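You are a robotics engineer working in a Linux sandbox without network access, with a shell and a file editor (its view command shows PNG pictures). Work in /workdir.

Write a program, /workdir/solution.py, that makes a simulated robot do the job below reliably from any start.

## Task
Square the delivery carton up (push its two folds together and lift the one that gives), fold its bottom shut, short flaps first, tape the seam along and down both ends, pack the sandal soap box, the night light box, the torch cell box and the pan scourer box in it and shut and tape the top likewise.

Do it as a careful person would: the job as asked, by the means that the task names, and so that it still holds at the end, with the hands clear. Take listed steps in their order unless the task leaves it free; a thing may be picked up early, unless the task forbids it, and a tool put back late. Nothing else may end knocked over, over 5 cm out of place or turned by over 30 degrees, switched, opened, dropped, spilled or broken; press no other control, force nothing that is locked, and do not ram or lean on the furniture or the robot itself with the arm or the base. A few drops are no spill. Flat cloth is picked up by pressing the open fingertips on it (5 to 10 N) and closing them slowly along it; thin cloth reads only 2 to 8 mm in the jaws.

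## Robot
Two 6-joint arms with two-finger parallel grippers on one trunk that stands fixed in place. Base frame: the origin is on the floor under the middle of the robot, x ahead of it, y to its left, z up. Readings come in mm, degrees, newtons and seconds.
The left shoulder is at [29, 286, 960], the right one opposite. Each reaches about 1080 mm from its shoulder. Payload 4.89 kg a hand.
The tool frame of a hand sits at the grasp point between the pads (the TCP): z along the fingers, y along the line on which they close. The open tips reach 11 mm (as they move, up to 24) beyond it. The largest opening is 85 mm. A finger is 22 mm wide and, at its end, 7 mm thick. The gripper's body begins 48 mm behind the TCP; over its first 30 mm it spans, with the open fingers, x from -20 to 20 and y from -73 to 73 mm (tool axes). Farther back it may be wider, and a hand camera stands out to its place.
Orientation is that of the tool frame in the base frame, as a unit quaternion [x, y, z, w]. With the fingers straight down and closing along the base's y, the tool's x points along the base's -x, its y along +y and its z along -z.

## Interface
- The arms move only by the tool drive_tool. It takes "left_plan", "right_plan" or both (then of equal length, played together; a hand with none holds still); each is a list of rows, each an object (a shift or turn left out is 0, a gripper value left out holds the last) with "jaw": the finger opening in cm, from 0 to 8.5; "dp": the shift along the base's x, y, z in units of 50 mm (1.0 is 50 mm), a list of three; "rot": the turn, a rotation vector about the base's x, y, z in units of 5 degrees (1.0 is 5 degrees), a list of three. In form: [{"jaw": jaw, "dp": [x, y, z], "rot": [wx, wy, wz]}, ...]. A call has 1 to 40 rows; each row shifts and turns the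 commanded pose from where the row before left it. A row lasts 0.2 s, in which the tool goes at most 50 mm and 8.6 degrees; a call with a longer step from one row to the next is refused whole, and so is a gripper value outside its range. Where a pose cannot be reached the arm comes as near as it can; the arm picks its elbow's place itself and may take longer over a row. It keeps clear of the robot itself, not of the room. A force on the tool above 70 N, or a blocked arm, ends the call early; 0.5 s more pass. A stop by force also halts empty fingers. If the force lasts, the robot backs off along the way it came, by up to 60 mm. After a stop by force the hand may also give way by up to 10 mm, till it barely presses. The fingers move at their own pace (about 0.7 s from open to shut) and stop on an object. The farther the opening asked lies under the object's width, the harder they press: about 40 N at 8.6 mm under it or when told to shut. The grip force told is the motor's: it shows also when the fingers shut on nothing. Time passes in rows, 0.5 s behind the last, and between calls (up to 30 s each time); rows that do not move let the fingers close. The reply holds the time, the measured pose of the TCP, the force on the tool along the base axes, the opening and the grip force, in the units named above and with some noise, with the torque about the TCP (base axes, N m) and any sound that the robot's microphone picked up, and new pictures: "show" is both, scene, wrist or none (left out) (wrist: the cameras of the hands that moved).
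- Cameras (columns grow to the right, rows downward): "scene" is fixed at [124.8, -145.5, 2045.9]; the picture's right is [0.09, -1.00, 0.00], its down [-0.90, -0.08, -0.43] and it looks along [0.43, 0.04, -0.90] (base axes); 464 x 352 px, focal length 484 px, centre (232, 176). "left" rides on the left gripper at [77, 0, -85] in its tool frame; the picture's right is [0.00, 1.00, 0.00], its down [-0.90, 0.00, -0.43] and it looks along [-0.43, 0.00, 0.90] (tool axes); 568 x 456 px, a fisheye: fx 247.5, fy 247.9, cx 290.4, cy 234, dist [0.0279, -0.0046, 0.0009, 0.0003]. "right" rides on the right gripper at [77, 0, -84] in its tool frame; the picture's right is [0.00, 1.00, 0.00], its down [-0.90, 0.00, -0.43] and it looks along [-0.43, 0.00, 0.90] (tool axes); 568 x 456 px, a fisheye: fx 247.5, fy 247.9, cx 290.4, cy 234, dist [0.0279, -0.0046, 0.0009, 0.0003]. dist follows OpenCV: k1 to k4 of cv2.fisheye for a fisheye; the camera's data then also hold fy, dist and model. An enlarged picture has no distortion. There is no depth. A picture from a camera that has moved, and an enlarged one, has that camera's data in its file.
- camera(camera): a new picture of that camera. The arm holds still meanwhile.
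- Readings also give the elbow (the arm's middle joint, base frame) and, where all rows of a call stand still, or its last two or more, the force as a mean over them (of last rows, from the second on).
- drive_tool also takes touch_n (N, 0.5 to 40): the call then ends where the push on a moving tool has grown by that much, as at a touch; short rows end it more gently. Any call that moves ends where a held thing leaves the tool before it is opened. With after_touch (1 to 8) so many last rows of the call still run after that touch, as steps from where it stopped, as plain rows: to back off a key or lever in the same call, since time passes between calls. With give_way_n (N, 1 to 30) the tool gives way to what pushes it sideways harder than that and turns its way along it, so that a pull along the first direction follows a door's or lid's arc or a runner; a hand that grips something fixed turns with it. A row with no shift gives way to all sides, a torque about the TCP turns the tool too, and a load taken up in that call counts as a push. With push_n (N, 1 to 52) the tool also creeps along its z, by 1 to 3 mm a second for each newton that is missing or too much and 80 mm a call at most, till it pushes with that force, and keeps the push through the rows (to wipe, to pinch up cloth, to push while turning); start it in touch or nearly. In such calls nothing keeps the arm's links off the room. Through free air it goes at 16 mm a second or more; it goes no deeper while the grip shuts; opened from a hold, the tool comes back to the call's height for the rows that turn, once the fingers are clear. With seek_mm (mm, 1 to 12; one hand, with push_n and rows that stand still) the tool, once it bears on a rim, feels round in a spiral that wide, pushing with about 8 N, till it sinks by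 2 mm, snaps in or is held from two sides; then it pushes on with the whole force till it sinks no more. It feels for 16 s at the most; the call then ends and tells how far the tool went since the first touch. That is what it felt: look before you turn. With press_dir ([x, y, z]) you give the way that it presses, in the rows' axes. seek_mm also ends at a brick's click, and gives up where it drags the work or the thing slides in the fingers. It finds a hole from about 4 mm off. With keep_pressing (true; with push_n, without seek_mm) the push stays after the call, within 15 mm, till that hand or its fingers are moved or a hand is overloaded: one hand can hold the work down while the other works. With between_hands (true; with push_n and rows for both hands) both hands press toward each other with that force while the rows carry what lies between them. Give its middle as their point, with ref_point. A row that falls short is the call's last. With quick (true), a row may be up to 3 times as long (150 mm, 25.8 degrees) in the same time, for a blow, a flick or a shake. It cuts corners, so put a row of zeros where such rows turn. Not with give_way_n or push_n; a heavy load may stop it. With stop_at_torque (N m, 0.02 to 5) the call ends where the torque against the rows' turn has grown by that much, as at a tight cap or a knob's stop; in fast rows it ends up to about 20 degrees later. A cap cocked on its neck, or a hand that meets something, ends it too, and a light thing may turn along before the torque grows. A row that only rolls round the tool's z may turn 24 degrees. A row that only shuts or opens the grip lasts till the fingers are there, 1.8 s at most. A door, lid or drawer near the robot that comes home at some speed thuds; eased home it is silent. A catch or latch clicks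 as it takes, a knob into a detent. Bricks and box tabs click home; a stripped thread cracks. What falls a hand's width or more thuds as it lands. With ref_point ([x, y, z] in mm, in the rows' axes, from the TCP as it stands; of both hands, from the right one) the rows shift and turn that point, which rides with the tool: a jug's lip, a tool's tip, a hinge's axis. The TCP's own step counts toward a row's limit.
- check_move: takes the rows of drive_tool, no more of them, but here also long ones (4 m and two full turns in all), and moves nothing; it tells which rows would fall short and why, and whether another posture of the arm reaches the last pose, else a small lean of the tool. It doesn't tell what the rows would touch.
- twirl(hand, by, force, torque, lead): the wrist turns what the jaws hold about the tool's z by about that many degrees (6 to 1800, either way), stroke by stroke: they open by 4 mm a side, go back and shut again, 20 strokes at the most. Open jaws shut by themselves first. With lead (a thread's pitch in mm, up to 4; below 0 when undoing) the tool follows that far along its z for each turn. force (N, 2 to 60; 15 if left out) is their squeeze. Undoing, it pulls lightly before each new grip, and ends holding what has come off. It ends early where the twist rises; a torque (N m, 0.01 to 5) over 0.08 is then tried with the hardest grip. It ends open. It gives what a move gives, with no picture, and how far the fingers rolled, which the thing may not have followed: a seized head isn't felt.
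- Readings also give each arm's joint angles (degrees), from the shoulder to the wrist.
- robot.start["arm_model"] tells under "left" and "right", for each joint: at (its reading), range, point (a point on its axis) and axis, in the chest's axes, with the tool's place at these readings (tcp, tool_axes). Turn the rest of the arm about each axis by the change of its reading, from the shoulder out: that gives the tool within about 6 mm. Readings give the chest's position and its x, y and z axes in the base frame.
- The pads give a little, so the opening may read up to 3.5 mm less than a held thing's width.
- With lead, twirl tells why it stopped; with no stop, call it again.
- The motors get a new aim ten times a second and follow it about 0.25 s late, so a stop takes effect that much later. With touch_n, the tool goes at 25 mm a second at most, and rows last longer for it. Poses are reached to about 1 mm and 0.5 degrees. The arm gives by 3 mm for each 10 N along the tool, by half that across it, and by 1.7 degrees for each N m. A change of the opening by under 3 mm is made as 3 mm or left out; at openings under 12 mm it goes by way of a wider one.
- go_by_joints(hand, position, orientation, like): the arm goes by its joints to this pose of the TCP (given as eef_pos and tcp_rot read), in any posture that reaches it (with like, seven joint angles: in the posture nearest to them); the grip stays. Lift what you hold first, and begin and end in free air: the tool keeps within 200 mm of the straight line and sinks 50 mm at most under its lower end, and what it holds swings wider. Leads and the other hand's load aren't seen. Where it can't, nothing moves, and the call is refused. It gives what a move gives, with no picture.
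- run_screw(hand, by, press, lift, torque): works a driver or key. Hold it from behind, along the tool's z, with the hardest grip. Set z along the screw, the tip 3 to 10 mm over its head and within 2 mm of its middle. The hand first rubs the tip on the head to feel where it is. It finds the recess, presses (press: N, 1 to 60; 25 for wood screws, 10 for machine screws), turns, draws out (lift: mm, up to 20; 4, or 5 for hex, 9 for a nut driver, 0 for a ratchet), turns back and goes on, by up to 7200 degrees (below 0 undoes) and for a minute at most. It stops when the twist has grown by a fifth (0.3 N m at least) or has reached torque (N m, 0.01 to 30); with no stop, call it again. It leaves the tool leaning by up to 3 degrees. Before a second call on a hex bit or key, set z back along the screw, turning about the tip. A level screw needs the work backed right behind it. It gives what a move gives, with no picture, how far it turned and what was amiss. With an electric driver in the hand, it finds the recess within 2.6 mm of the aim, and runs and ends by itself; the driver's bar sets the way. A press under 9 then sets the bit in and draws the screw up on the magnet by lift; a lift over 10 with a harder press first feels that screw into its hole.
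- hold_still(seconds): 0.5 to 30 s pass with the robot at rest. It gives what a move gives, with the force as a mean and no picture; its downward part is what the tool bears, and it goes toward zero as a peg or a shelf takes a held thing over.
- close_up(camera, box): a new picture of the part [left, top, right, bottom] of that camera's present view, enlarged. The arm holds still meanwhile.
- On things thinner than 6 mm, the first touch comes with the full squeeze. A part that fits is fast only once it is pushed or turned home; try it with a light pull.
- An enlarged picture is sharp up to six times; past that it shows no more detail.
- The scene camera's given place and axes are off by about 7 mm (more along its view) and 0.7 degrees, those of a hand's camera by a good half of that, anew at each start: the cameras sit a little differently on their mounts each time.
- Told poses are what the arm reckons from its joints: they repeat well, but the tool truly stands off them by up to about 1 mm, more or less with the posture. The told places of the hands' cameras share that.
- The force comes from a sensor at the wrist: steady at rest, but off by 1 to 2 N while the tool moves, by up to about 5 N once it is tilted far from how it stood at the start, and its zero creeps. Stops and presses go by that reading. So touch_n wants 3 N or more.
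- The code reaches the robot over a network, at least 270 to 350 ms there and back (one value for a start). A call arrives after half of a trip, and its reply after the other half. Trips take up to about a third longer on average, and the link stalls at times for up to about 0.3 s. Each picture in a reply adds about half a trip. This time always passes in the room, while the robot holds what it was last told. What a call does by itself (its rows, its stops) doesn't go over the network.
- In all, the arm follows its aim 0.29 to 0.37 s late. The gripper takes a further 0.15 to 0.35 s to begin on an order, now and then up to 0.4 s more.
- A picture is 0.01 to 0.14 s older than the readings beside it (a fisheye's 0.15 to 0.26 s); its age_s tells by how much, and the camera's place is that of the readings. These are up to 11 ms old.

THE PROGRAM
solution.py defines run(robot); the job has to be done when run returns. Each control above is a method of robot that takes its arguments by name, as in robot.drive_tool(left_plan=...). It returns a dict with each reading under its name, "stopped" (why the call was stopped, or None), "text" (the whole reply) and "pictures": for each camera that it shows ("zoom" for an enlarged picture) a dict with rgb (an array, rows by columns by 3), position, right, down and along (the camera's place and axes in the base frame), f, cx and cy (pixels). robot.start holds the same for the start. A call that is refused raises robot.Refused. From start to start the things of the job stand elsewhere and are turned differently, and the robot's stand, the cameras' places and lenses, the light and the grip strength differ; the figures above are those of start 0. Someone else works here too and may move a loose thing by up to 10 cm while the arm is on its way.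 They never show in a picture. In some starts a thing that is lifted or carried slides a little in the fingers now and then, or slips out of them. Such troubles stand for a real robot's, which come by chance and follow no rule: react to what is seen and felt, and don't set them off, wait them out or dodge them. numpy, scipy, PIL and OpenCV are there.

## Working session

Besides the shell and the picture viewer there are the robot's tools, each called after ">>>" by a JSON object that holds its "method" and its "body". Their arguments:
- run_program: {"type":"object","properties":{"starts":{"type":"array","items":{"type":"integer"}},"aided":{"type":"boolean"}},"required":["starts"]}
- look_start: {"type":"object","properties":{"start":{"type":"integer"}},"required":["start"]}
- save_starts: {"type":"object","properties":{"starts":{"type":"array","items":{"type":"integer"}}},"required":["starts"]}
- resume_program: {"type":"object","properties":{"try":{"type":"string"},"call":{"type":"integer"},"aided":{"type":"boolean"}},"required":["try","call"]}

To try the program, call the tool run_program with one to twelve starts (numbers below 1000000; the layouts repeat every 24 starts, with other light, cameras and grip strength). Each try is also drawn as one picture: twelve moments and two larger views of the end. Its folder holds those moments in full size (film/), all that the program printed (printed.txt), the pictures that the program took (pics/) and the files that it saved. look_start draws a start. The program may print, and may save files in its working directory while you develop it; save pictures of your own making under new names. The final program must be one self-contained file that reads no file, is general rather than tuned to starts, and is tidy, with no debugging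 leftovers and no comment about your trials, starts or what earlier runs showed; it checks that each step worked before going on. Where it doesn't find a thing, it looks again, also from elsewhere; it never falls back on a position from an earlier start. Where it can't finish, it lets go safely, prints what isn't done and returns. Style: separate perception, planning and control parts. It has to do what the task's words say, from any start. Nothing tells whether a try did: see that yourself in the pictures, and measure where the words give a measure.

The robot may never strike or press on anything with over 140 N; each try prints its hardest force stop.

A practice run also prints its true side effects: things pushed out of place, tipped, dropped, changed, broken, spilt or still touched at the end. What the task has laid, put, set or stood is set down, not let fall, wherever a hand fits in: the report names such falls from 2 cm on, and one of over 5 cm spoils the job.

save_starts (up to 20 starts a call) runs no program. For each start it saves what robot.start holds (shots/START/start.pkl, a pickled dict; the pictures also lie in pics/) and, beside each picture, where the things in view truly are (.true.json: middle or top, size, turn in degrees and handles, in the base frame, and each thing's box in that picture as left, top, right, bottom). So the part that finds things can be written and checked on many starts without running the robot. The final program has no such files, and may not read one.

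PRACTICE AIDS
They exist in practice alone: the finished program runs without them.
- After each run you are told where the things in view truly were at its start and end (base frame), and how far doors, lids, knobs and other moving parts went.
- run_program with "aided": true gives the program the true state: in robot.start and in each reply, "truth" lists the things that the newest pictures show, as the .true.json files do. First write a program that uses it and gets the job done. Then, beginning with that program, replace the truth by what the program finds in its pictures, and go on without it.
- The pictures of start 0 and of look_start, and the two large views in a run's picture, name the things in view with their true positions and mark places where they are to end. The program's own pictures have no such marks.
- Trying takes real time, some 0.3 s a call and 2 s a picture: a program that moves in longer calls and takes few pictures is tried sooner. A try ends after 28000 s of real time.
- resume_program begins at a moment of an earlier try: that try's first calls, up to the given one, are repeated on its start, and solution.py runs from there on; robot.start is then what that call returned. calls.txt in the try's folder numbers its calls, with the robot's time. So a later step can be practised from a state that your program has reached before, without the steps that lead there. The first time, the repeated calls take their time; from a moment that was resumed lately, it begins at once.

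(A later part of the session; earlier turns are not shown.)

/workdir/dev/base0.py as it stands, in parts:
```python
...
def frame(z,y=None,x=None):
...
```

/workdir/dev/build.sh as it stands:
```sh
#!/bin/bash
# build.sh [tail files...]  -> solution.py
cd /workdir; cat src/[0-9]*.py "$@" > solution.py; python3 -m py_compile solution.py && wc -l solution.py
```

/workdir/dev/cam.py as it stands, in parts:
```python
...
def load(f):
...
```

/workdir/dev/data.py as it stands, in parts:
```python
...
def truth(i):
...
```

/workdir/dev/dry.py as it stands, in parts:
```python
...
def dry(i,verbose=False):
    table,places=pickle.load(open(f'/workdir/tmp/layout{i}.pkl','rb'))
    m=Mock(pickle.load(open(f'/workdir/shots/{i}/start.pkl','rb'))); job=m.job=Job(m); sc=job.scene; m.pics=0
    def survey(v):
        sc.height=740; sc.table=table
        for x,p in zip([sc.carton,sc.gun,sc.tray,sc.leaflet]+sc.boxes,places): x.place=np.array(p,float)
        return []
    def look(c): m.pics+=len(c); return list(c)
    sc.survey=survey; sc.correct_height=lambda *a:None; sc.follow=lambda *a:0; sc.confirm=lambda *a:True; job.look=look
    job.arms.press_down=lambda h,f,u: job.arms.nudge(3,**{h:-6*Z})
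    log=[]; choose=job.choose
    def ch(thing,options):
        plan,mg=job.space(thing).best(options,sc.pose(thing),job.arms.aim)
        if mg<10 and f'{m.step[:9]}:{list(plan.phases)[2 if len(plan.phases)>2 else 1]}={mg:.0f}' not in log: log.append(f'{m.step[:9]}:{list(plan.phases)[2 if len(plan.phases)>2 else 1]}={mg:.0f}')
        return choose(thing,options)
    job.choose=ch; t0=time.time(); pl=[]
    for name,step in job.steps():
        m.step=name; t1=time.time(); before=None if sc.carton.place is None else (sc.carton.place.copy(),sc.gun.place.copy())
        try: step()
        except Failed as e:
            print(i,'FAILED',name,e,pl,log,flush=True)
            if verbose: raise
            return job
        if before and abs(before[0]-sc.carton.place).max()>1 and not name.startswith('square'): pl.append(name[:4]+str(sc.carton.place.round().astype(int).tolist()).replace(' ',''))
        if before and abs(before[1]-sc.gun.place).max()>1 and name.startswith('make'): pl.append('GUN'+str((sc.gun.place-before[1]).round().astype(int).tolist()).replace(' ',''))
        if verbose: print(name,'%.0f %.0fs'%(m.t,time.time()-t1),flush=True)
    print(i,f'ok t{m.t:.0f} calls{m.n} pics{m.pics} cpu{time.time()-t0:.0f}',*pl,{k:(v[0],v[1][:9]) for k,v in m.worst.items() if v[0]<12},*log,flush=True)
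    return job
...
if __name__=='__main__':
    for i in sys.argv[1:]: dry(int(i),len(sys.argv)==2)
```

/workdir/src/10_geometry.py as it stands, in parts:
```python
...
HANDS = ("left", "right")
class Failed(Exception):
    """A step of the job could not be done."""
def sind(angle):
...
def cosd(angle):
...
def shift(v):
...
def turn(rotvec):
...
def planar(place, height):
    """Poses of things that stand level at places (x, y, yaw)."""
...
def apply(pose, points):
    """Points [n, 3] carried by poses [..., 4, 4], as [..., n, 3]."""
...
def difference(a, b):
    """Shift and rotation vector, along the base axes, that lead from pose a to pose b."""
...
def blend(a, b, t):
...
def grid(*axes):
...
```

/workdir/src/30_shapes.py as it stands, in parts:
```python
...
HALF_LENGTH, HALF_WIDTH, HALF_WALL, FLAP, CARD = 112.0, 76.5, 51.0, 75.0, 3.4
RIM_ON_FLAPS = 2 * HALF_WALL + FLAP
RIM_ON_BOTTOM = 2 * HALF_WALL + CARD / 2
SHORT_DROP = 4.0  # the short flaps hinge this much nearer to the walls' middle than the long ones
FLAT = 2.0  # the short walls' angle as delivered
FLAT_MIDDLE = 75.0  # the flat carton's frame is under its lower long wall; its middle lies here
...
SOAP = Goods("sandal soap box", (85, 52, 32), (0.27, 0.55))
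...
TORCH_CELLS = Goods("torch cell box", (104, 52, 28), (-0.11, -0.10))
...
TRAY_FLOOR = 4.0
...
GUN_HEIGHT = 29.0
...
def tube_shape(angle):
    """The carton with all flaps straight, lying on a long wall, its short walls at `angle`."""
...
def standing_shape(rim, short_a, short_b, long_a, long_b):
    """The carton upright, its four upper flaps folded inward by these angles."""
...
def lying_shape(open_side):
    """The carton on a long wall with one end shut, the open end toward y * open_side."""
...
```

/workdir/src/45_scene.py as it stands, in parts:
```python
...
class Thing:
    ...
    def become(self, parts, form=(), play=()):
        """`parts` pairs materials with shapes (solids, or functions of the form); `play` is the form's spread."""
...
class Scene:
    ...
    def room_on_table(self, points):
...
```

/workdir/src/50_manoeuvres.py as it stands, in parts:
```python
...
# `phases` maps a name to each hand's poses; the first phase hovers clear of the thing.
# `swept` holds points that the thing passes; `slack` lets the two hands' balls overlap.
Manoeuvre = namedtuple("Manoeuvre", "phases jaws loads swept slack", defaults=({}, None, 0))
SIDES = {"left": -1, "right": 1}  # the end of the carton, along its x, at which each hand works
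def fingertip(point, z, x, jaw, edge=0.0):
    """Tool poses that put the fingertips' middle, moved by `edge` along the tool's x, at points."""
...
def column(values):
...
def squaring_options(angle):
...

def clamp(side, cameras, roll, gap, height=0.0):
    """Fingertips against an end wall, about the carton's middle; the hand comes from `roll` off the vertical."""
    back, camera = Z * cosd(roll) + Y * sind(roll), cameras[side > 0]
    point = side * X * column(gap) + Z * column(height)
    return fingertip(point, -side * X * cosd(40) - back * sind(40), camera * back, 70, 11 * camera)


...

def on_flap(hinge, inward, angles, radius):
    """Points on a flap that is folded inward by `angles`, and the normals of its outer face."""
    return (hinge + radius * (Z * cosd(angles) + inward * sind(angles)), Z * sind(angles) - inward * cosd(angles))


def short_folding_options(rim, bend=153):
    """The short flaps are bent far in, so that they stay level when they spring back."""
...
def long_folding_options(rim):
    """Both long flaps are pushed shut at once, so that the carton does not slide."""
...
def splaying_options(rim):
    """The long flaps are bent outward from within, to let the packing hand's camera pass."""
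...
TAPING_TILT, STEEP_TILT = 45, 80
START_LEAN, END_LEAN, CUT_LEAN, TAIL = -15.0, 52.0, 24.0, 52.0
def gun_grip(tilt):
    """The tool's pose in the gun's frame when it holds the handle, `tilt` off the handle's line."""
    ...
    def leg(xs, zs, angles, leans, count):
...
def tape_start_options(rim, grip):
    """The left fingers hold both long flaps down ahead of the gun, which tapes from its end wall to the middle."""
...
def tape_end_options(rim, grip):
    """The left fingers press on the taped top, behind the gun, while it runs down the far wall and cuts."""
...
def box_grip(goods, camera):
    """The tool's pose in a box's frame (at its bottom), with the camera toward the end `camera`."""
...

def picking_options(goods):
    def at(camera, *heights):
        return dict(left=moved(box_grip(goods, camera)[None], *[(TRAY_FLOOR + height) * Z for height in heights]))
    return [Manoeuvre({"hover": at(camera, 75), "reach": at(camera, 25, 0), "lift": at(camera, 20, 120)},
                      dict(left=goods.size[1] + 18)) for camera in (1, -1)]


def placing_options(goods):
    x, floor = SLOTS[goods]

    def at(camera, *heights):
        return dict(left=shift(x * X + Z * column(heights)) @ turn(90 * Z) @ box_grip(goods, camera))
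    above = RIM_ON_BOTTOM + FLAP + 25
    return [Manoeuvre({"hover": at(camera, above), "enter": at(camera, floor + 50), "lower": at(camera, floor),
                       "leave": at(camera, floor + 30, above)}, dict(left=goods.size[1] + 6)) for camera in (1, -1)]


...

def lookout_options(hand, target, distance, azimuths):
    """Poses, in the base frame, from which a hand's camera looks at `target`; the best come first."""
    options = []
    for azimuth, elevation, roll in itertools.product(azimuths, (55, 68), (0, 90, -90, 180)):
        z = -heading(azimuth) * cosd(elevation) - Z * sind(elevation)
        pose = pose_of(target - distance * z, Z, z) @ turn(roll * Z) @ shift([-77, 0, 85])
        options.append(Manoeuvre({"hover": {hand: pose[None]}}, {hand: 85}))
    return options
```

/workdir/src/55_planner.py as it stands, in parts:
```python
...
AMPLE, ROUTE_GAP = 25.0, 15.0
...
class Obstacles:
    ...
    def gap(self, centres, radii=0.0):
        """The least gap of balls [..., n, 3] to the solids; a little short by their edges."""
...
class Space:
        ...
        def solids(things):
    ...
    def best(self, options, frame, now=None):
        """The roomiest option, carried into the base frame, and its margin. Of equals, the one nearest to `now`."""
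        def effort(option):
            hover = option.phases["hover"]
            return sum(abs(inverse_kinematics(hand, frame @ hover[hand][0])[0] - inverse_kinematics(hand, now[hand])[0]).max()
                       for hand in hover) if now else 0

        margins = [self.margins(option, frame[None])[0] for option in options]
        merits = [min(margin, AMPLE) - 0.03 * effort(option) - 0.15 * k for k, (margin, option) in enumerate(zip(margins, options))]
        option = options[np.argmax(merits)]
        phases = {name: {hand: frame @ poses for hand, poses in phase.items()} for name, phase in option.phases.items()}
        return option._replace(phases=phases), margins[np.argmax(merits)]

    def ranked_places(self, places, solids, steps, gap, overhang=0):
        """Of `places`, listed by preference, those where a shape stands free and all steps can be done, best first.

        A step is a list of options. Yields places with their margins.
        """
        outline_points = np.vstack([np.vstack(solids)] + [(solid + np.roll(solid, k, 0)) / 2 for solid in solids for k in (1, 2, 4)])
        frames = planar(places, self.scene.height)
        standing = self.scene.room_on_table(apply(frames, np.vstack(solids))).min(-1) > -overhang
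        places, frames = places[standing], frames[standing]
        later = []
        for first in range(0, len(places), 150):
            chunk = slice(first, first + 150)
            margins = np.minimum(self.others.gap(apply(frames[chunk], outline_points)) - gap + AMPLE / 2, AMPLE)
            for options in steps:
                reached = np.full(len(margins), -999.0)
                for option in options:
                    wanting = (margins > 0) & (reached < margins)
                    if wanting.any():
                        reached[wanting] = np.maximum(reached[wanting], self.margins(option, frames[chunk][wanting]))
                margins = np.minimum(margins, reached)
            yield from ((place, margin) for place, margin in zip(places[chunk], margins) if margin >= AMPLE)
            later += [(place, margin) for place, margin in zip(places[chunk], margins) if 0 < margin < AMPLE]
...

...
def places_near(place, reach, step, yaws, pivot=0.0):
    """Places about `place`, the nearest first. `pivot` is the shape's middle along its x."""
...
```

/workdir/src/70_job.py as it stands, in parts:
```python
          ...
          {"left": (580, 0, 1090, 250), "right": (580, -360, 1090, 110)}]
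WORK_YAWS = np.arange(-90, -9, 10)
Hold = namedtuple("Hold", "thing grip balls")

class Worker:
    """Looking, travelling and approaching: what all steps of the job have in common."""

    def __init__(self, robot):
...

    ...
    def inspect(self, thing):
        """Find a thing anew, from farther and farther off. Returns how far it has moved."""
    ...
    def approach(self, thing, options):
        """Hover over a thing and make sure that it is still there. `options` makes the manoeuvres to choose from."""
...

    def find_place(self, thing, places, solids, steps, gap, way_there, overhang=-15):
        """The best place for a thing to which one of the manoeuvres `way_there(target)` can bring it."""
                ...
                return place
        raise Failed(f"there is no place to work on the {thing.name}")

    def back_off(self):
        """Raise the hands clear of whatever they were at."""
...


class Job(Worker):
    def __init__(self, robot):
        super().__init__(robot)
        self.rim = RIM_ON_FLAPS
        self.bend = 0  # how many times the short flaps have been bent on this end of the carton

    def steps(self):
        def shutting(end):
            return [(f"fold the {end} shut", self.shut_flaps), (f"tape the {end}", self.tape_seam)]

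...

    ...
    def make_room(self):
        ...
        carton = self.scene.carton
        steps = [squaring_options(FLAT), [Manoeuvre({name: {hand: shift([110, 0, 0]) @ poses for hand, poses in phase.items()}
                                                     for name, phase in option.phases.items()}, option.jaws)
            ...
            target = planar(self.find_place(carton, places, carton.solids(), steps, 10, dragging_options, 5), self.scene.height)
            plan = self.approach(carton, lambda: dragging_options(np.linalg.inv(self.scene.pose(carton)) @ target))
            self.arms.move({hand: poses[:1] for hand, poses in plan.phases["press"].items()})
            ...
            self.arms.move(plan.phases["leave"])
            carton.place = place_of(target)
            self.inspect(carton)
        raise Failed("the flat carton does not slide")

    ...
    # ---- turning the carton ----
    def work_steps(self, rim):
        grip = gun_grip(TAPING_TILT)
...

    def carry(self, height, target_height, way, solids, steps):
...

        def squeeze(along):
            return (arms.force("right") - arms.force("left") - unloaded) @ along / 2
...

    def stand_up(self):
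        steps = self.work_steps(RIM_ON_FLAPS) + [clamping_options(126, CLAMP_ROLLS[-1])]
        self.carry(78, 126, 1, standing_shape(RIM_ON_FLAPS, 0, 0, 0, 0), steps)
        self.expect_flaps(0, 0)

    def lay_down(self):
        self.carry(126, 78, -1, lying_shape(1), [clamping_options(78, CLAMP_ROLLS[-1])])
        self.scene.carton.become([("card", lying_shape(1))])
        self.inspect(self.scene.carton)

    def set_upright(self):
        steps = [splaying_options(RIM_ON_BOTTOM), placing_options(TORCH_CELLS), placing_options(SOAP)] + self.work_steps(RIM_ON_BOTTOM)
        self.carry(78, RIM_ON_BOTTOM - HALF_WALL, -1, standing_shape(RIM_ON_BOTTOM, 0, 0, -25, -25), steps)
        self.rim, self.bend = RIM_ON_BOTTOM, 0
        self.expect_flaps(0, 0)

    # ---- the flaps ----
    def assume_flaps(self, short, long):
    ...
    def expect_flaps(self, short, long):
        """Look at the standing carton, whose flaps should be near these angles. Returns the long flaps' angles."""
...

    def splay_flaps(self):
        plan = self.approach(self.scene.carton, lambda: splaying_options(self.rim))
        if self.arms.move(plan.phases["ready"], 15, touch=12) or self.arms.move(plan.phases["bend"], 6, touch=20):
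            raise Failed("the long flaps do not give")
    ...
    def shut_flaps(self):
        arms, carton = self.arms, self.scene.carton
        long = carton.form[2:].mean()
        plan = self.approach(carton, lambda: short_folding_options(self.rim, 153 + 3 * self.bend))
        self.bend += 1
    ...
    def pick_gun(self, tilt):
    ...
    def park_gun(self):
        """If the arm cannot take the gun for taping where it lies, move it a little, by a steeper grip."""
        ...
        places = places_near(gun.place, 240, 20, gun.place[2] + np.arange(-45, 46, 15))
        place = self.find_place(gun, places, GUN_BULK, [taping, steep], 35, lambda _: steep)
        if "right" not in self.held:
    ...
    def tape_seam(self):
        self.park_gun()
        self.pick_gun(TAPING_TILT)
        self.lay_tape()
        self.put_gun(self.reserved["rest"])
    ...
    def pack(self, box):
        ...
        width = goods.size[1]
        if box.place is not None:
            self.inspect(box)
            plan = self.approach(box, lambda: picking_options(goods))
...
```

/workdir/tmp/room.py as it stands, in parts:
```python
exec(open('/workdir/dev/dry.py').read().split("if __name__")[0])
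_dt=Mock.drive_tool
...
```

```bash
cd /workdir && python3 - <<'EOF'
p='src/50_manoeuvres.py'; s=open(p).read()
a=s.index("def clamp(side"); b=s.index("def on_flap")
s=s[:a]+'''# The hands clamp the carton by its end walls. A stance is the camera's side (1 is outward),
# the tool's angle to the seam and its roll off the vertical; each hand chooses its own.
CLAMP_ROLLS = {1: (-45, -20, -65), -1: (45, 70, 25), 0: (0, -25, -50, 25)}  # for so many quarter turns


def stances(turns):
    return [(camera, angle, roll) for camera, angle in ((1, 40), (-1, 40), (-1, 58)) for roll in CLAMP_ROLLS[turns]]


def clamp(hand, stance, gap, height=0.0):
    """Fingertips against an end wall, `gap` from the carton's middle."""
    camera, angle, roll = stance
    outward, back = SIDES[hand] * X, Z * cosd(roll) + Y * sind(roll)
    point = outward * column(gap) + Z * column(height)
    return fingertip(point, -outward * cosd(angle) - back * sind(angle), camera * back, 70, 11 * camera)


def clamping(hand, stance, height):
    """Phases that close in on a carton whose walls' middle is at `height`, or leave it when played backward."""
    return {"hover": {hand: clamp(hand, stance, 165, height + 110)}, "near": {hand: clamp(hand, stance, [135, 116], height)},
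            "squeeze": {hand: clamp(hand, stance, 107.5, height)}}


def clamping_steps(height):
    """What a place must leave room for if the carton is to be set down there and taken up again."""
    return [[Manoeuvre(clamping(hand, stance, height), {hand: 70}) for stance in stances(0)] for hand in HANDS]


def carrying_steps(height, target, target_height, turns):
    """Each hand's options to lift the carton, give it quarter turns about its x and set it down at `target`."""
    lift = shift(Z * (175 if turns else height + 25))
    frames = np.array([blend(lift, target @ lift, t) @ turn(-90 * turns * t * X) for t in np.linspace(0, 1, 13)])
    low, size = min(height, 126), np.array([114, 126, 78] if height == LYING else [114, 78, 126])
    swept = apply(frames, np.maximum(grid(*[(-1, -0.5, 0, 0.5, 1)] * 3) * size, [-999, -999, -low])).reshape(-1, 3)

    def option(hand, stance):
        phases = clamping(hand, stance, height)
        phases["carry"] = {hand: frames @ clamp(hand, stance, 107.5)}
        down = clamping(hand, np.add(stance, [0, 0, 90 * turns]), target_height - 1)
        for name, like in (("lower", "squeeze"), ("release", "near"), ("leave", "hover")):
            phases[name] = {hand: target @ down[like][hand][::-1]}
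        return Manoeuvre(phases, {hand: 70}, swept=swept)

    return [[option(hand, stance) for stance in stances(turns)] for hand in HANDS]


def joined(a, b):
    """Two hands' manoeuvres as one."""
    return a._replace(phases={name: {**a.phases[name], **b.phases[name]} for name in a.phases}, jaws={**a.jaws, **b.jaws})


'''+s[b:]
a=s.index("def picking_options"); b=s.index("def placing_options")
s=s[:a]+'''def picking_options(goods):
    """A box at the edge of the arm's reach is taken with the hand canted; it aligns itself in the fingers."""
    top = shift(Z * goods.size[2])

    def at(camera, cant, *heights):
        canted = shift(TRAY_FLOOR * Z) @ top @ turn(cant * X) @ np.linalg.inv(top)
        return dict(left=canted @ shift(Z * column(heights)) @ box_grip(goods, camera))
    return [Manoeuvre({"hover": at(*way, 75), "reach": at(*way, 25, 0), "lift": at(*way, 20, 100)},
                      dict(left=goods.size[1] + 18), cost=abs(way[1]) / 2)
            for way in itertools.product((1, -1), (0, 8, -8, 16, -16))]


'''+s[b:]
s=s.replace('''"phases jaws loads swept slack", defaults=({}, None, 0))''','''"phases jaws loads swept slack cost", defaults=({}, None, 0, 0))''')
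s=s.replace("# `swept` holds points that the thing passes; `slack` lets the two hands' balls overlap.","# `swept` holds points that the thing passes; `slack` lets the two hands' balls overlap;\n# `cost` is how much more room than the others' an option must leave to be chosen.")
open(p,'w').write(s)

p='src/30_shapes.py'; s=open(p).read()
s=s.replace("SHORT_DROP = 4.0","LYING, ON_FLAPS, ON_BOTTOM = 78.0, RIM_ON_FLAPS - HALF_WALL, RIM_ON_BOTTOM - HALF_WALL  # heights of the walls' middle\nSHORT_DROP = 4.0")
open(p,'w').write(s)

p='src/55_planner.py'; s=open(p).read()
s=s.replace("merits = [min(margin, AMPLE) - 0.03 * effort(option) - 0.15 * k for k, (margin, option) in enumerate(zip(margins, options))]",
"merits = [min(margin, AMPLE) - option.cost - 0.03 * effort(option) - 0.15 * k\n                  for k, (margin, option) in enumerate(zip(margins, options))]")
s=s.replace('''    def ranked_places(self, places, solids, steps, gap, overhang=0):''','''    def paired(self, steps, frame):
        """Two-handed options, made of the roomiest of each hand's."""
        tops = [sorted(options, key=lambda option: -min(self.margins(option, frame[None])[0], AMPLE))[:2] for options in steps]
        return [joined(*pair) for pair in itertools.product(*tops)]

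    def room_for(self, steps, frame):
        return min(self.best(options, frame)[1] for options in steps)

    def ranked_places(self, places, solids, steps, gap):''')
a=s.index("        standing = self.scene.room_on_table"); b=s.index("            for options in steps:\n                reached")
s=s[:a]+'''        footing = AMPLE + np.minimum(self.scene.room_on_table(apply(frames, np.vstack(solids))).min(-1) - 5, 0) / 2.5
        places, frames, footing = (values[footing > 0] for values in (places, frames, footing))
        later = []
        for first in range(0, len(places), 150):
            chunk = slice(first, first + 150)
            margins = np.minimum(self.others.gap(apply(frames[chunk], outline_points)) - gap + AMPLE / 2, footing[chunk])
'''+s[b:]
open(p,'w').write(s)

p='src/70_job.py'; s=open(p).read()
a=s.index("    def find_place("); b=s.index("    def back_off")
s=s[:a]+'''    def find_place(self, thing, places, solids, wishes, gap, way_there):
        """The best place for a thing to which one of the manoeuvres `way_there(target)` can bring it.

        A wish is a list of steps that are to be done there; a later wish is a humbler one.
        """
        space, pose = self.space(thing), self.scene.pose(thing)
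        for steps in wishes:
            enough = 3 if steps is wishes[-1] else 14
            for place, margin in itertools.islice(space.ranked_places(places, solids, steps, gap), 60):
                target = np.linalg.inv(pose) @ planar(place, self.scene.height)
                if margin > enough and space.best(way_there(target), pose)[1] > min(enough, 8):
                    return place
        raise Failed(f"there is no place to work on the {thing.name}")

'''+s[b:]
s=s.replace("        self.rim = RIM_ON_FLAPS\n","        self.middle = LYING  # the height of the middle of the carton's walls\n")
s=s.replace('''    def steps(self):
        def shutting''','''    @property
    def rim(self):
        return self.middle + HALF_WALL

    def steps(self):
        def shutting''')
a=s.index("        steps = [squaring_options(FLAT), [Manoeuvre"); b=s.index("            plan = self.approach(carton, lambda: dragging_options")
s=s[:a]+'''        steps = [squaring_options(FLAT)]
        for _ in range(3):
            if self.space(carton).room_for(steps, self.scene.pose(carton)) > 4:
                return
            places = places_near(carton.place, 180, 20, np.arange(-130, -29, 10), FLAT_MIDDLE)
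            target = planar(self.find_place(carton, places, carton.solids(), [steps], 10, dragging_options), self.scene.height)
'''+s[b:]
a=s.index("    def work_steps"); b=s.index("        def squeeze(along)")
s=s[:a]+'''    def bring(self, steps, later=()):
        """Move the carton, if need be, to where these steps can be done, and if possible the later ones too."""
        carton = self.scene.carton
        if self.space(carton).room_for(steps, self.scene.pose(carton)) < 2:
            self.carry(0, self.middle, carton.solids(), [[*later, *steps], steps][not later:])
            self.inspect(carton)

    def turn_carton(self, turns, middle, solids, wishes):
        """Give the carton a quarter turn that leaves its walls' middle at the height `middle`."""
        steps = carrying_steps(self.middle, np.eye(4), middle, turns)
        if self.space(self.scene.carton).room_for([options[:] for options in steps], self.scene.pose(self.scene.carton)) < 8:
            with contextlib.suppress(NoPlace):
                return self.carry(turns, middle, solids, wishes)
            self.bring(steps)
        self.carry(turns, middle, solids, wishes)

    def carry(self, turns, middle, solids, wishes):
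        """Clamp the carton between the hands, turn it and set it down at the best place for what follows."""
        arms, scene, carton = self.arms, self.scene, self.scene.carton

        def options(target):
            return self.space(carton).paired(carrying_steps(self.middle, target, middle, turns), scene.pose(carton))

        places = places_near(carton.place, 250, 25, WORK_YAWS)
        place = self.find_place(carton, places, solids, [steps + clamping_steps(middle) for steps in wishes], 25, options)
        plan = self.approach(carton, lambda: options(np.linalg.inv(scene.pose(carton)) @ planar(place, scene.height)))

'''+s[b:]
s=s.replace("        carton.place = place\n\n    def stand_up","        carton.place, carton.views, self.middle = place, [], middle\n\n    def stand_up")
a=s.index("    def stand_up"); b=s.index("    # ---- the flaps")
s=s[:a]+'''    def stand_up(self):
        folding, taping = folding_steps(RIM_ON_FLAPS), taping_steps(RIM_ON_FLAPS)
        self.turn_carton(1, ON_FLAPS, standing_shape(RIM_ON_FLAPS, 0, 0, 0, 0), [taping + folding, folding, []])
        self.expect_flaps(0, 0)

    def lay_down(self):
        self.turn_carton(-1, LYING, lying_shape(1), [carrying_steps(LYING, np.eye(4), ON_BOTTOM, -1), []])
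        self.scene.carton.become([("card", lying_shape(1))])
        self.inspect(self.scene.carton)

    def set_upright(self):
        packing = packing_steps() + folding_steps(RIM_ON_BOTTOM)
        self.turn_carton(-1, ON_BOTTOM, standing_shape(RIM_ON_BOTTOM, 0, 0, -25, -25), [taping_steps(RIM_ON_BOTTOM) + packing, packing, []])
        self.bend = 0
        self.expect_flaps(0, 0)

'''+s[b:]
s=s.replace('''    def splay_flaps(self):
''','''    def splay_flaps(self):
        self.bring(packing_steps())
''')
s=s.replace('''        long = carton.form[2:].mean()
''','''        self.bring(folding_steps(self.rim), taping_steps(self.rim))
        long = carton.form[2:].mean()
''')
s=s.replace('''        self.park_gun()
        self.pick_gun(TAPING_TILT)''','''        self.park_gun()
        self.bring(taping_steps(self.rim))
        self.pick_gun(TAPING_TILT)''')
s=s.replace('''        if box.place is not None:
            self.inspect(box)''','''        self.bring(packing_steps()[1:])
        if box.place is not None:
            self.inspect(box)''')
s=s.replace("GUN_BULK, [taping, steep], 35","GUN_BULK, [[taping, steep]], 35")
s=s.replace("WORK_YAWS = np.arange(-90, -9, 10)","WORK_YAWS = np.arange(-100, -19, 10)")
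s=s.replace('''        raise Failed(f"there is no place to work on the {thing.name}")''','''        raise NoPlace(f"there is no place to work on the {thing.name}")''')
s=s.replace('''class Worker:''','''class NoPlace(Failed):
    """A thing cannot be brought to any place that suits what is to be done."""


class Worker:''')
s=s.replace('''        if self.space(self.scene.carton).room_for([options[:] for options in steps], self.scene.pose(self.scene.carton)) < 8:
            with contextlib.suppress(NoPlace):
                return self.carry(turns, middle, solids, wishes)
            self.bring(steps)
        self.carry(turns, middle, solids, wishes)''','''XX''').replace('''        steps = carrying_steps(self.middle, np.eye(4), middle, turns)
XX''','''        try:
            self.carry(turns, middle, solids, wishes)
        except NoPlace:
            self.bring(carrying_steps(self.middle, np.eye(4), middle, turns))
            self.carry(turns, middle, solids, wishes)''')
open(p,'w').write(s)

p='src/50_manoeuvres.py'; s=open(p).read()
s=s.replace('''def lookout_options(''','''def folding_steps(rim):
    return [short_folding_options(rim), long_folding_options(rim)]


def taping_steps(rim):
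    return [tape_end_options(rim, gun_grip(TAPING_TILT)), tape_start_options(rim, gun_grip(TAPING_TILT))]


def packing_steps():
    return [splaying_options(RIM_ON_BOTTOM), placing_options(TORCH_CELLS), placing_options(SOAP)]


def lookout_options(''')
open(p,'w').write(s)
EOF
sed -i "s/if before and abs(before\[0\]-sc.carton.place).max()>1 and not name.startswith('square'): pl.append(name\[:4\]+str(sc.carton.place.round().astype(int).tolist()).replace(' ',''))/if before and abs(before[0]-sc.carton.place).max()>1 and name.startswith('make'): pl.append(name[:4]+str(sc.carton.place.round().astype(int).tolist()).replace(' ',''))/" dev/dry.py
python3 - <<'EOF'
p='/workdir/dev/dry.py'; s=open(p).read()
s=s.replace("    for name,step in job.steps():","""    carry=job.carry
    def cr(turns,*a):
        carry(turns,*a); pl.append(m.step[:4]+('~' if turns==0 else '')+str(sc.carton.place.round().astype(int).tolist()).replace(' ',''))
    job.carry=cr
    for name,step in job.steps():""")
s=s.replace("if mg<10 and f'","if mg<5 and f'").replace("if v[0]<12}","if v[0]<5}")
open(p,'w').write(s)
EOF
cat > dev/dryall.sh <<'EOF'
#!/bin/bash
cd /workdir; export OMP_NUM_THREADS=1
L="${@:-$(seq 0 23)}"; echo $L | tr ' ' '\n' | xargs -P2 -I{} python3 dev/dry.py {} -q 2>&1 | sort -n
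EOF
chmod +x dev/dryall.sh; sed -i "s/for i in sys.argv\[1:\]: dry(int(i),len(sys.argv)==2)/dry(int(sys.argv[1]),len(sys.argv)==2)/" dev/dry.py; timeout 570 dev/dryall.sh 0 1 2 3 4 5 9 10 11 12
```

```text
0 FAILED stand the carton up there is no place to work on the carton [] []
1 ok t769 calls195 pics80 cpu37 stan[514,-310,-50] lay [489,-235,-90] set [514,-260,-50] {}
2 ok t768 calls196 pics80 cpu24 stan[528,-67,-40] lay [528,-67,-70] set [528,-67,-40] {} pack the :lift=4
3 ok t894 calls238 pics98 cpu111 GUN[40,-80,30] make[412,-93,-100] stan~[411,-191,-80] stan[386,-116,-20] lay [361,-141,-70] set [361,-141,-70] tape~[386,-66,-20] {'leaflet': (4, 'stand the')}
4 ok t766 calls195 pics80 cpu58 stan[629,-217,-60] lay [629,-217,-70] set [654,-142,-50] {}
5 ok t773 calls196 pics80 cpu30 stan[613,-218,-50] lay [563,-218,-80] set [613,-193,-30] {'tray': (-1, 'square th')} square th:close=4
9 ok t812 calls211 pics88 cpu92 stan[731,-168,-90] tape~[681,-168,-50] lay ~[681,-168,-70] lay [681,-168,-80] set [656,-143,-50] {} pack the :lift=4
10 ok t886 calls237 pics98 cpu125 GUN[20,-80,30] make[366,-190,-90] stan~[391,-300,-60] stan[391,-300,-60] tape~[416,-175,-30] lay [366,-225,-70] set [416,-125,-30] {'leaflet': (-7, 'lay the c')} pack the :lift=5
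11 ok t852 calls229 pics96 cpu106 make[761,-161,-80] stan[705,-245,-80] tape~[705,-195,-40] lay ~[680,-195,-70] lay [680,-195,-80] set [705,-145,-80] tape~[705,-170,-50] {} pack the :lift=3
12 ok t866 calls227 pics92 cpu96 stan[719,-235,-80] tape~[719,-110,-40] lay ~[694,-110,-70] lay [694,-110,-80] set [719,-110,-80] tape~[744,-110,-40] {}
```

```bash
cd /workdir
timeout 575 dev/dryall.sh 6 7 8 13 14 15 16 17 18 19 20 21 22 23
```

```text
6 ok t760 calls195 pics80 cpu25 stan[564,-276,-50] lay [539,-276,-80] set [539,-226,-50] {}
7 ok t759 calls195 pics80 cpu37 stan[434,-170,-30] lay [434,-145,-50] set [434,-120,-30] {}
8 ok t766 calls195 pics80 cpu24 stan[621,-224,-50] lay [621,-224,-70] set [621,-174,-50] {}
13 FAILED make room round the carton there is no place to work on the carton ['GUN[0,0,15]'] []
14 ok t778 calls197 pics80 cpu32 stan[595,-283,-50] lay [595,-258,-70] set [595,-183,-50] {}
15 ok t848 calls220 pics90 cpu69 GUN[20,-100,15] make[427,-126,-90] stan[427,-176,-30] lay [352,-201,-70] set [427,-76,-20] {}
16 FAILED make room round the carton there is no place to work on the carton [] []
17 ok t827 calls215 pics87 cpu75 GUN[20,-20,30] stan[367,-142,-20] lay [517,-217,-90] set [517,-242,-50] {'room': (-4, 'tape the '), 'links': (-39, 'square th')}
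18 ok t816 calls214 pics88 cpu109 stan[708,-228,-80] tape~[658,-178,-50] lay ~[658,-178,-70] lay [658,-178,-80] set [658,-128,-50] {}
19 ok t855 calls223 pics92 cpu156 stan[733,-217,-80] tape~[733,-217,-40] lay ~[783,-92,-90] lay [783,-92,-90] set [783,-17,-80] tape~[758,-167,-40] {}
20 ok t818 calls214 pics86 cpu45 GUN[0,-20,15] stan[414,-122,-20] lay [414,-147,-60] set [439,-122,-30] {'links': (-1, 'fold the ')}
21 ok t870 calls229 pics94 cpu86 GUN[20,-20,15] make[660,-188,-130] stan~[588,-303,-100] stan[563,-303,-50] lay [588,-203,-100] set [613,-178,-40] {'tray': (1, 'square th')}
22 FAILED make room round the carton there is no place to work on the carton [] []
23 ok t807 calls204 pics84 cpu47 stan[540,-265,-100] tape~[540,-265,-50] lay [540,-240,-70] set [540,-240,-50] {}
```

```bash
cd /workdir && cat > dev/tail.py <<'EOF'


# ---------------- DEV TAIL ----------------
import json, time, traceback, pickle
np.set_printoptions(precision=1, suppress=True, linewidth=220)
RESUME = None
STOP_AFTER = None
_print = print
_log = None
def log(*a):
    global _log
    if _log is None: _log = open('log.txt', 'w')
    _log.write(' '.join(str(x) for x in a) + '\n'); _log.flush()
def print(*a):
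    log('PRINT', *a); _print(*[str(x)[:160] for x in a])
class Proxy:
    def __init__(s, r):
        s.r, s.start, s.Refused, s.n, s.t, s.truth = r, r.start, r.Refused, (RESUME or {}).get('call', 0), 0, {}
    def __getattr__(s, name):
        def call(**kw):
            st = [f.name for f in traceback.extract_stack()[:-1]]
            where = [f for f in traceback.extract_stack()[:-1] if f.name not in ('move', '_drive', 'nudge', 'glide', 'picture', 'look', '<listcomp>', 'set_jaws', 'wait', 'roll', 'press_down')][-1]
            try: rep = getattr(s.r, name)(**kw)
            except s.Refused as e:
                log('  REFUSED', name, e); raise
            s.n += 1
            for t in rep.get('truth') or []: s.truth[t['name']] = t
            if name == 'camera':
                log(f'  {s.n} cam {kw["camera"]}'); return rep
            s.t = rep['time_s']
            hands = [h for h in HANDS if f'{h}_plan' in kw] or HANDS
            n = len(kw.get('left_plan') or kw.get('right_plan') or [])
            heard = re.findall(r'heard:.*', rep['text'])
            log(f'  {s.n} t{s.t:.0f} {where.name}:{where.lineno} r{n}', *[f"{h[0].upper()}{np.array(rep[h + '_eef_pos'])} F{np.array(rep[h + '_ft_force'])} w{rep[h + '_width']:.0f}/{rep[h + '_finger_force']:.0f}" for h in hands], *heard, (rep['stopped'] or '')[:90])
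            if heard or rep['stopped']: open('texts.txt', 'a').write(f'--- {s.n} {[k for k in rep if not k.startswith(HANDS)]}\n{rep["text"]}\n')
            return rep
        return call
TN = {'carton': 'delivery carton', 'tape gun': 'red tape gun', 'tray': 'picking tray', 'leaflet': 'carton leaflet'}
def _truth(name):
    t = ROBOT.truth.get(TN.get(name, name))
    if t is None: return ''
    return 'TRUE %s' % np.array([*(t['handles'][0] if name == 'tape gun' else t.get('centre', t.get('top'))), t['yaw']])
def _wrap(cls, name, after):
    old = getattr(cls, name)
    def new(self, *a, **k):
        r = old(self, *a, **k); after(self, r, *a); return r
    setattr(cls, name, new)
_wrap(Scene, '_locate', lambda s, r, th, v: log(f'    locate {th.name} {r[0].values} share {r[0].share:.2f} moved {r[1]:.1f} spread {r[0].spread}', _truth(th.name)))
_wrap(Scene, 'confirm', lambda s, r, th, v: log(f'    confirm {r} {th.place} {th.form}'))
_wrap(Scene, 'discover', lambda s, r, th, *a: log(f'    discover {th.name} {r} {th.place}', _truth(th.name)))
_wrap(Scene, 'correct_height', lambda s, r, *a: log(f'    height {s.height:.1f}', *[f'\n      {t.name} {t.place} {_truth(t.name)}' for t in s.things()]))
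_wrap(Worker, 'find_place', lambda s, r, th, *a: log(f'    place for {th.name} {r}'))
_wrap(Roller, '_drive', lambda s, r, leg, f, *a: log(f'      roller at {leg[0][-1]} lean {leg[2][-1, 0]:.0f} want {f} felt {r[0]:.1f} offset {s.offset}'))
_gih = gun_in_hand
def gun_in_hand(views, tool, grip, *a):
    g = _gih(views, tool, grip, *a)
    log('    gun in hand', None if g is None else difference(grip, g))
    t = ROBOT.truth.get('red tape gun')
    if t and g is not None: log('      handle seen', (tool @ np.linalg.inv(g) @ [0, 0, GUN_HEIGHT, 1])[:3], 'true', t['handles'][0])
    return g
def _kind(c):
    sh = c.parts[0][1]
    return 'tube' if sh is tube_shape else 'standing' if callable(sh) else 'flat' if len(sh) == 8 else 'lying'
def _state(job):
    sc = job.scene; L = lambda v: None if v is None else np.asarray(v).tolist()
    return dict(call=ROBOT.n, height=sc.height, table=None if sc.table is None else [L(x) for x in sc.table], kind=_kind(sc.carton),
                things=[[L(t.place), L(t.form), L(t.play)] for t in (sc.carton, sc.gun, sc.tray, sc.leaflet, *sc.boxes)],
                cams={k: [L(c.mount), L(c.table_hue)] for k, c in job.cameras.items()}, jaw=job.arms.jaw,
                reserved={k: L(v) for k, v in job.reserved.items()},
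                attrs={k: v for k, v in vars(job).items() if isinstance(v, (int, float, str, bool))})
def _restore(job, S):
    sc = job.scene; sc.height = S['height']; sc.table = tuple(np.array(x) for x in S['table']); vars(job).update(S['attrs'])
    sc.carton.parts = [('card', {'tube': tube_shape, 'standing': functools.partial(standing_shape, job.rim), 'flat': tube_shape(FLAT), 'lying': lying_shape(1)}[S['kind']])]
    for t, (p, f, pl) in zip((sc.carton, sc.gun, sc.tray, sc.leaflet, *sc.boxes), S['things']):
        t.place, t.form, t.play = None if p is None else np.array(p), np.array(f), np.array(pl)
    for k, (m, h) in S['cams'].items(): job.cameras[k].mount, job.cameras[k].table_hue = np.array(m), np.array(h)
    job.arms.jaw.update(S['jaw']); job.reserved = {k: np.array(v) for k, v in S['reserved'].items()}
class Done(Exception): pass
_steps = Job.steps
def _dev_steps(job):
    states, out = {}, []
    if RESUME: _restore(job, RESUME)
    def wrapped(k, name, step):
        def go():
            if STOP_AFTER is not None and k > STOP_AFTER: raise Done
            log(f'== {k} {name} (call {ROBOT.n}, t {ROBOT.t:.0f})')
            states.setdefault(k, _state(job)); json.dump(states, open('state.json', 'w'))
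            step()
        return go
    return [(n, wrapped(k, n, s)) for k, (n, s) in enumerate(_steps(job))][RESUME['step'] if RESUME else 0:]
Job.steps = _dev_steps
_run = run
def run(robot):
    global ROBOT
    ROBOT = Proxy(robot)
    try: _run(ROBOT)
    except Done: log('STOPPED')
    except Exception: log(traceback.format_exc()); _print('CRASH', traceback.format_exc()[-300:])
EOF
cat > dev/mk.sh <<'EOF'
#!/bin/bash
# mk.sh [-r TRY STEP] [-s STOP_AFTER] [extra tails]
cd /workdir; : > tmp/cfg.py
while [ $# -gt 0 ]; do case $1 in
 -r) python3 - "$2" "$3" >> tmp/cfg.py <<'PY'
import json,sys
S=json.load(open(f'/workdir/runs/{sys.argv[1]}/state.json'))[sys.argv[2]]; S['step']=int(sys.argv[2]); print('RESUME =',repr(S)); sys.stderr.write(f"resume call {S['call']}\n")
PY
 shift 3;;
 -s) echo "STOP_AFTER = $2" >> tmp/cfg.py; shift 2;;
 *) cat $1 >> tmp/cfg.py; shift;;
esac; done
dev/build.sh dev/tail.py tmp/cfg.py
EOF
chmod +x dev/mk.sh; dev/mk.sh -s 5
```

```text
2022 solution.py
```

>>> {"method": "run_program", "body": {"starts": [1], "aided": true}}

```text
start 1: the program ran to its end; ended at 316 s after 67 calls; force stops 0; side effects: none; picture: runs/025_start1/film.png
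truly, at the start (base frame, mm): delivery carton middle [514.0, -161.0, 742.0], turned -90.0 degrees; sandal soap box middle [696.0, 161.0, 760.0], turned 111.0 degrees; delivery carton inside top [469.0, -161.0, 818.0], turned -90.0 degrees; night light box middle [624.0, 129.0, 762.0], turned 106.0 degrees; torch cell box middle [547.0, 112.0, 758.0], turned 110.0 degrees; pan scourer box middle [476.0, 80.0, 763.0], turned 105.0 degrees; picking tray middle [586.0, 121.0, 747.0], turned 108.0 degrees; delivery carton back top flap middle [602.0, -311.0, 751.0], turned to 0.0 degrees (shut 90.0, open 0.0); carton leaflet middle [856.0, -277.0, 873.0], turned -94.0 degrees; delivery carton back wall middle [514.0, -311.0, 751.0], turned to 178.0 degrees (shut 90.0, open 0.0); delivery carton front top flap middle [603.0, -161.0, 742.0], turned to 0.0 degrees (shut 90.0, open 0.0); delivery carton left top flap middle [599.0, -126.0, 748.0], turned to 0.0 degrees (shut 90.0, open 0.0); delivery carton back bottom flap middle [425.0, -311.0, 751.0], turned to 0.0 degrees (shut 90.0, open 0.0); delivery carton left wall middle [514.0, -126.0, 748.0], turned to 2.0 degrees (shut 90.0, open 0.0); red tape gun middle [490.0, -603.0, 769.0], turned 25.0 degrees; delivery carton front bottom flap middle [425.0, -161.0, 742.0], turned to 0.0 degrees (shut 90.0, open 0.0)
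truly, at the end (base frame, mm): delivery carton middle [515.0, -416.0, 742.0], turned -90.0 degrees; sandal soap box middle [696.0, 161.0, 760.0], turned 111.0 degrees; night light box middle [624.0, 129.0, 762.0], turned 106.0 degrees; torch cell box middle [548.0, 112.0, 758.0], turned 110.0 degrees; pan scourer box middle [476.0, 80.0, 763.0], turned 105.0 degrees; delivery carton back bottom flap middle [426.0, -411.0, 895.0], turned to 0.0 degrees (shut 90.0, open 0.0); delivery carton back wall middle [515.0, -410.0, 895.0], turned to 87.8 degrees (shut 90.0, open 0.0); delivery carton right bottom flap middle [431.0, -525.0, 819.0], turned to -0.0 degrees (shut 90.0, open 0.0); delivery carton back top flap middle [604.0, -409.0, 895.0], turned to 0.0 degrees (shut 90.0, open 0.0); delivery carton right wall middle [516.0, -525.0, 819.0], turned to 92.2 degrees (shut 90.0, open 0.0); delivery carton right top flap middle [600.0, -524.0, 819.0], turned to -0.0 degrees (shut 90.0, open 0.0); red tape gun middle [490.0, -606.0, 769.0], turned 25.0 degrees; delivery carton left bottom flap middle [429.0, -302.0, 819.0], turned to 0.0 degrees (shut 90.0, open 0.0)
truly, parts that move: delivery carton back top flap turns from 90 (shut) to 0 (open) degrees: 0 at the start, 0 to 0 on the way, 0 at the end; delivery carton back wall turns from 90 (shut) to 0 (open) degrees: 178 at the start, 45 to 178 on the way, 87.8 at the end; delivery carton front top flap turns from 90 (shut) to 0 (open) degrees: 0 at the start, 0 to 0 on the way, 0 at the end; delivery carton left top flap turns from 90 (shut) to 0 (open) degrees: 0 at the start, 0 to 0 on the way, 0 at the end; delivery carton back bottom flap turns from 90 (shut) to 0 (open) degrees: 0 at the start, 0 to 0 on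 the way, 0 at the end; delivery carton left wall turns from 90 (shut) to 0 (open) degrees: 2 at the start, 2 to 135 on the way, 92.2 at the end; delivery carton front bottom flap turns from 90 (shut) to 0 (open) degrees: 0 at the start, 0 to 0 on the way, 0 at the end; delivery carton left bottom flap turns from 90 (shut) to 0 (open) degrees: 0 at the start, 0 to 0 on the way, 0 at the end
Could not square the carton up: the carton has sprung back
Could not stand the carton up: stopped in row 7 (left hand): the arm was blocked (forearm on something outside); the commanded pose is now the measured one
Could not stand the carton up: stopped in row 7 (left hand): the arm was blocked (forearm on something outside); the commanded pose is now the measured one
Could not stand the carton up: stopped in row 7 (left hand): the arm was blocked (forearm on something outside); the commanded pose is now the measured one
Not done: stand the carton up; fold the bottom shut; tape the bottom; lay the carton on its side; set the carton on its bottom; open the top; pack the torch cell box; pac
```

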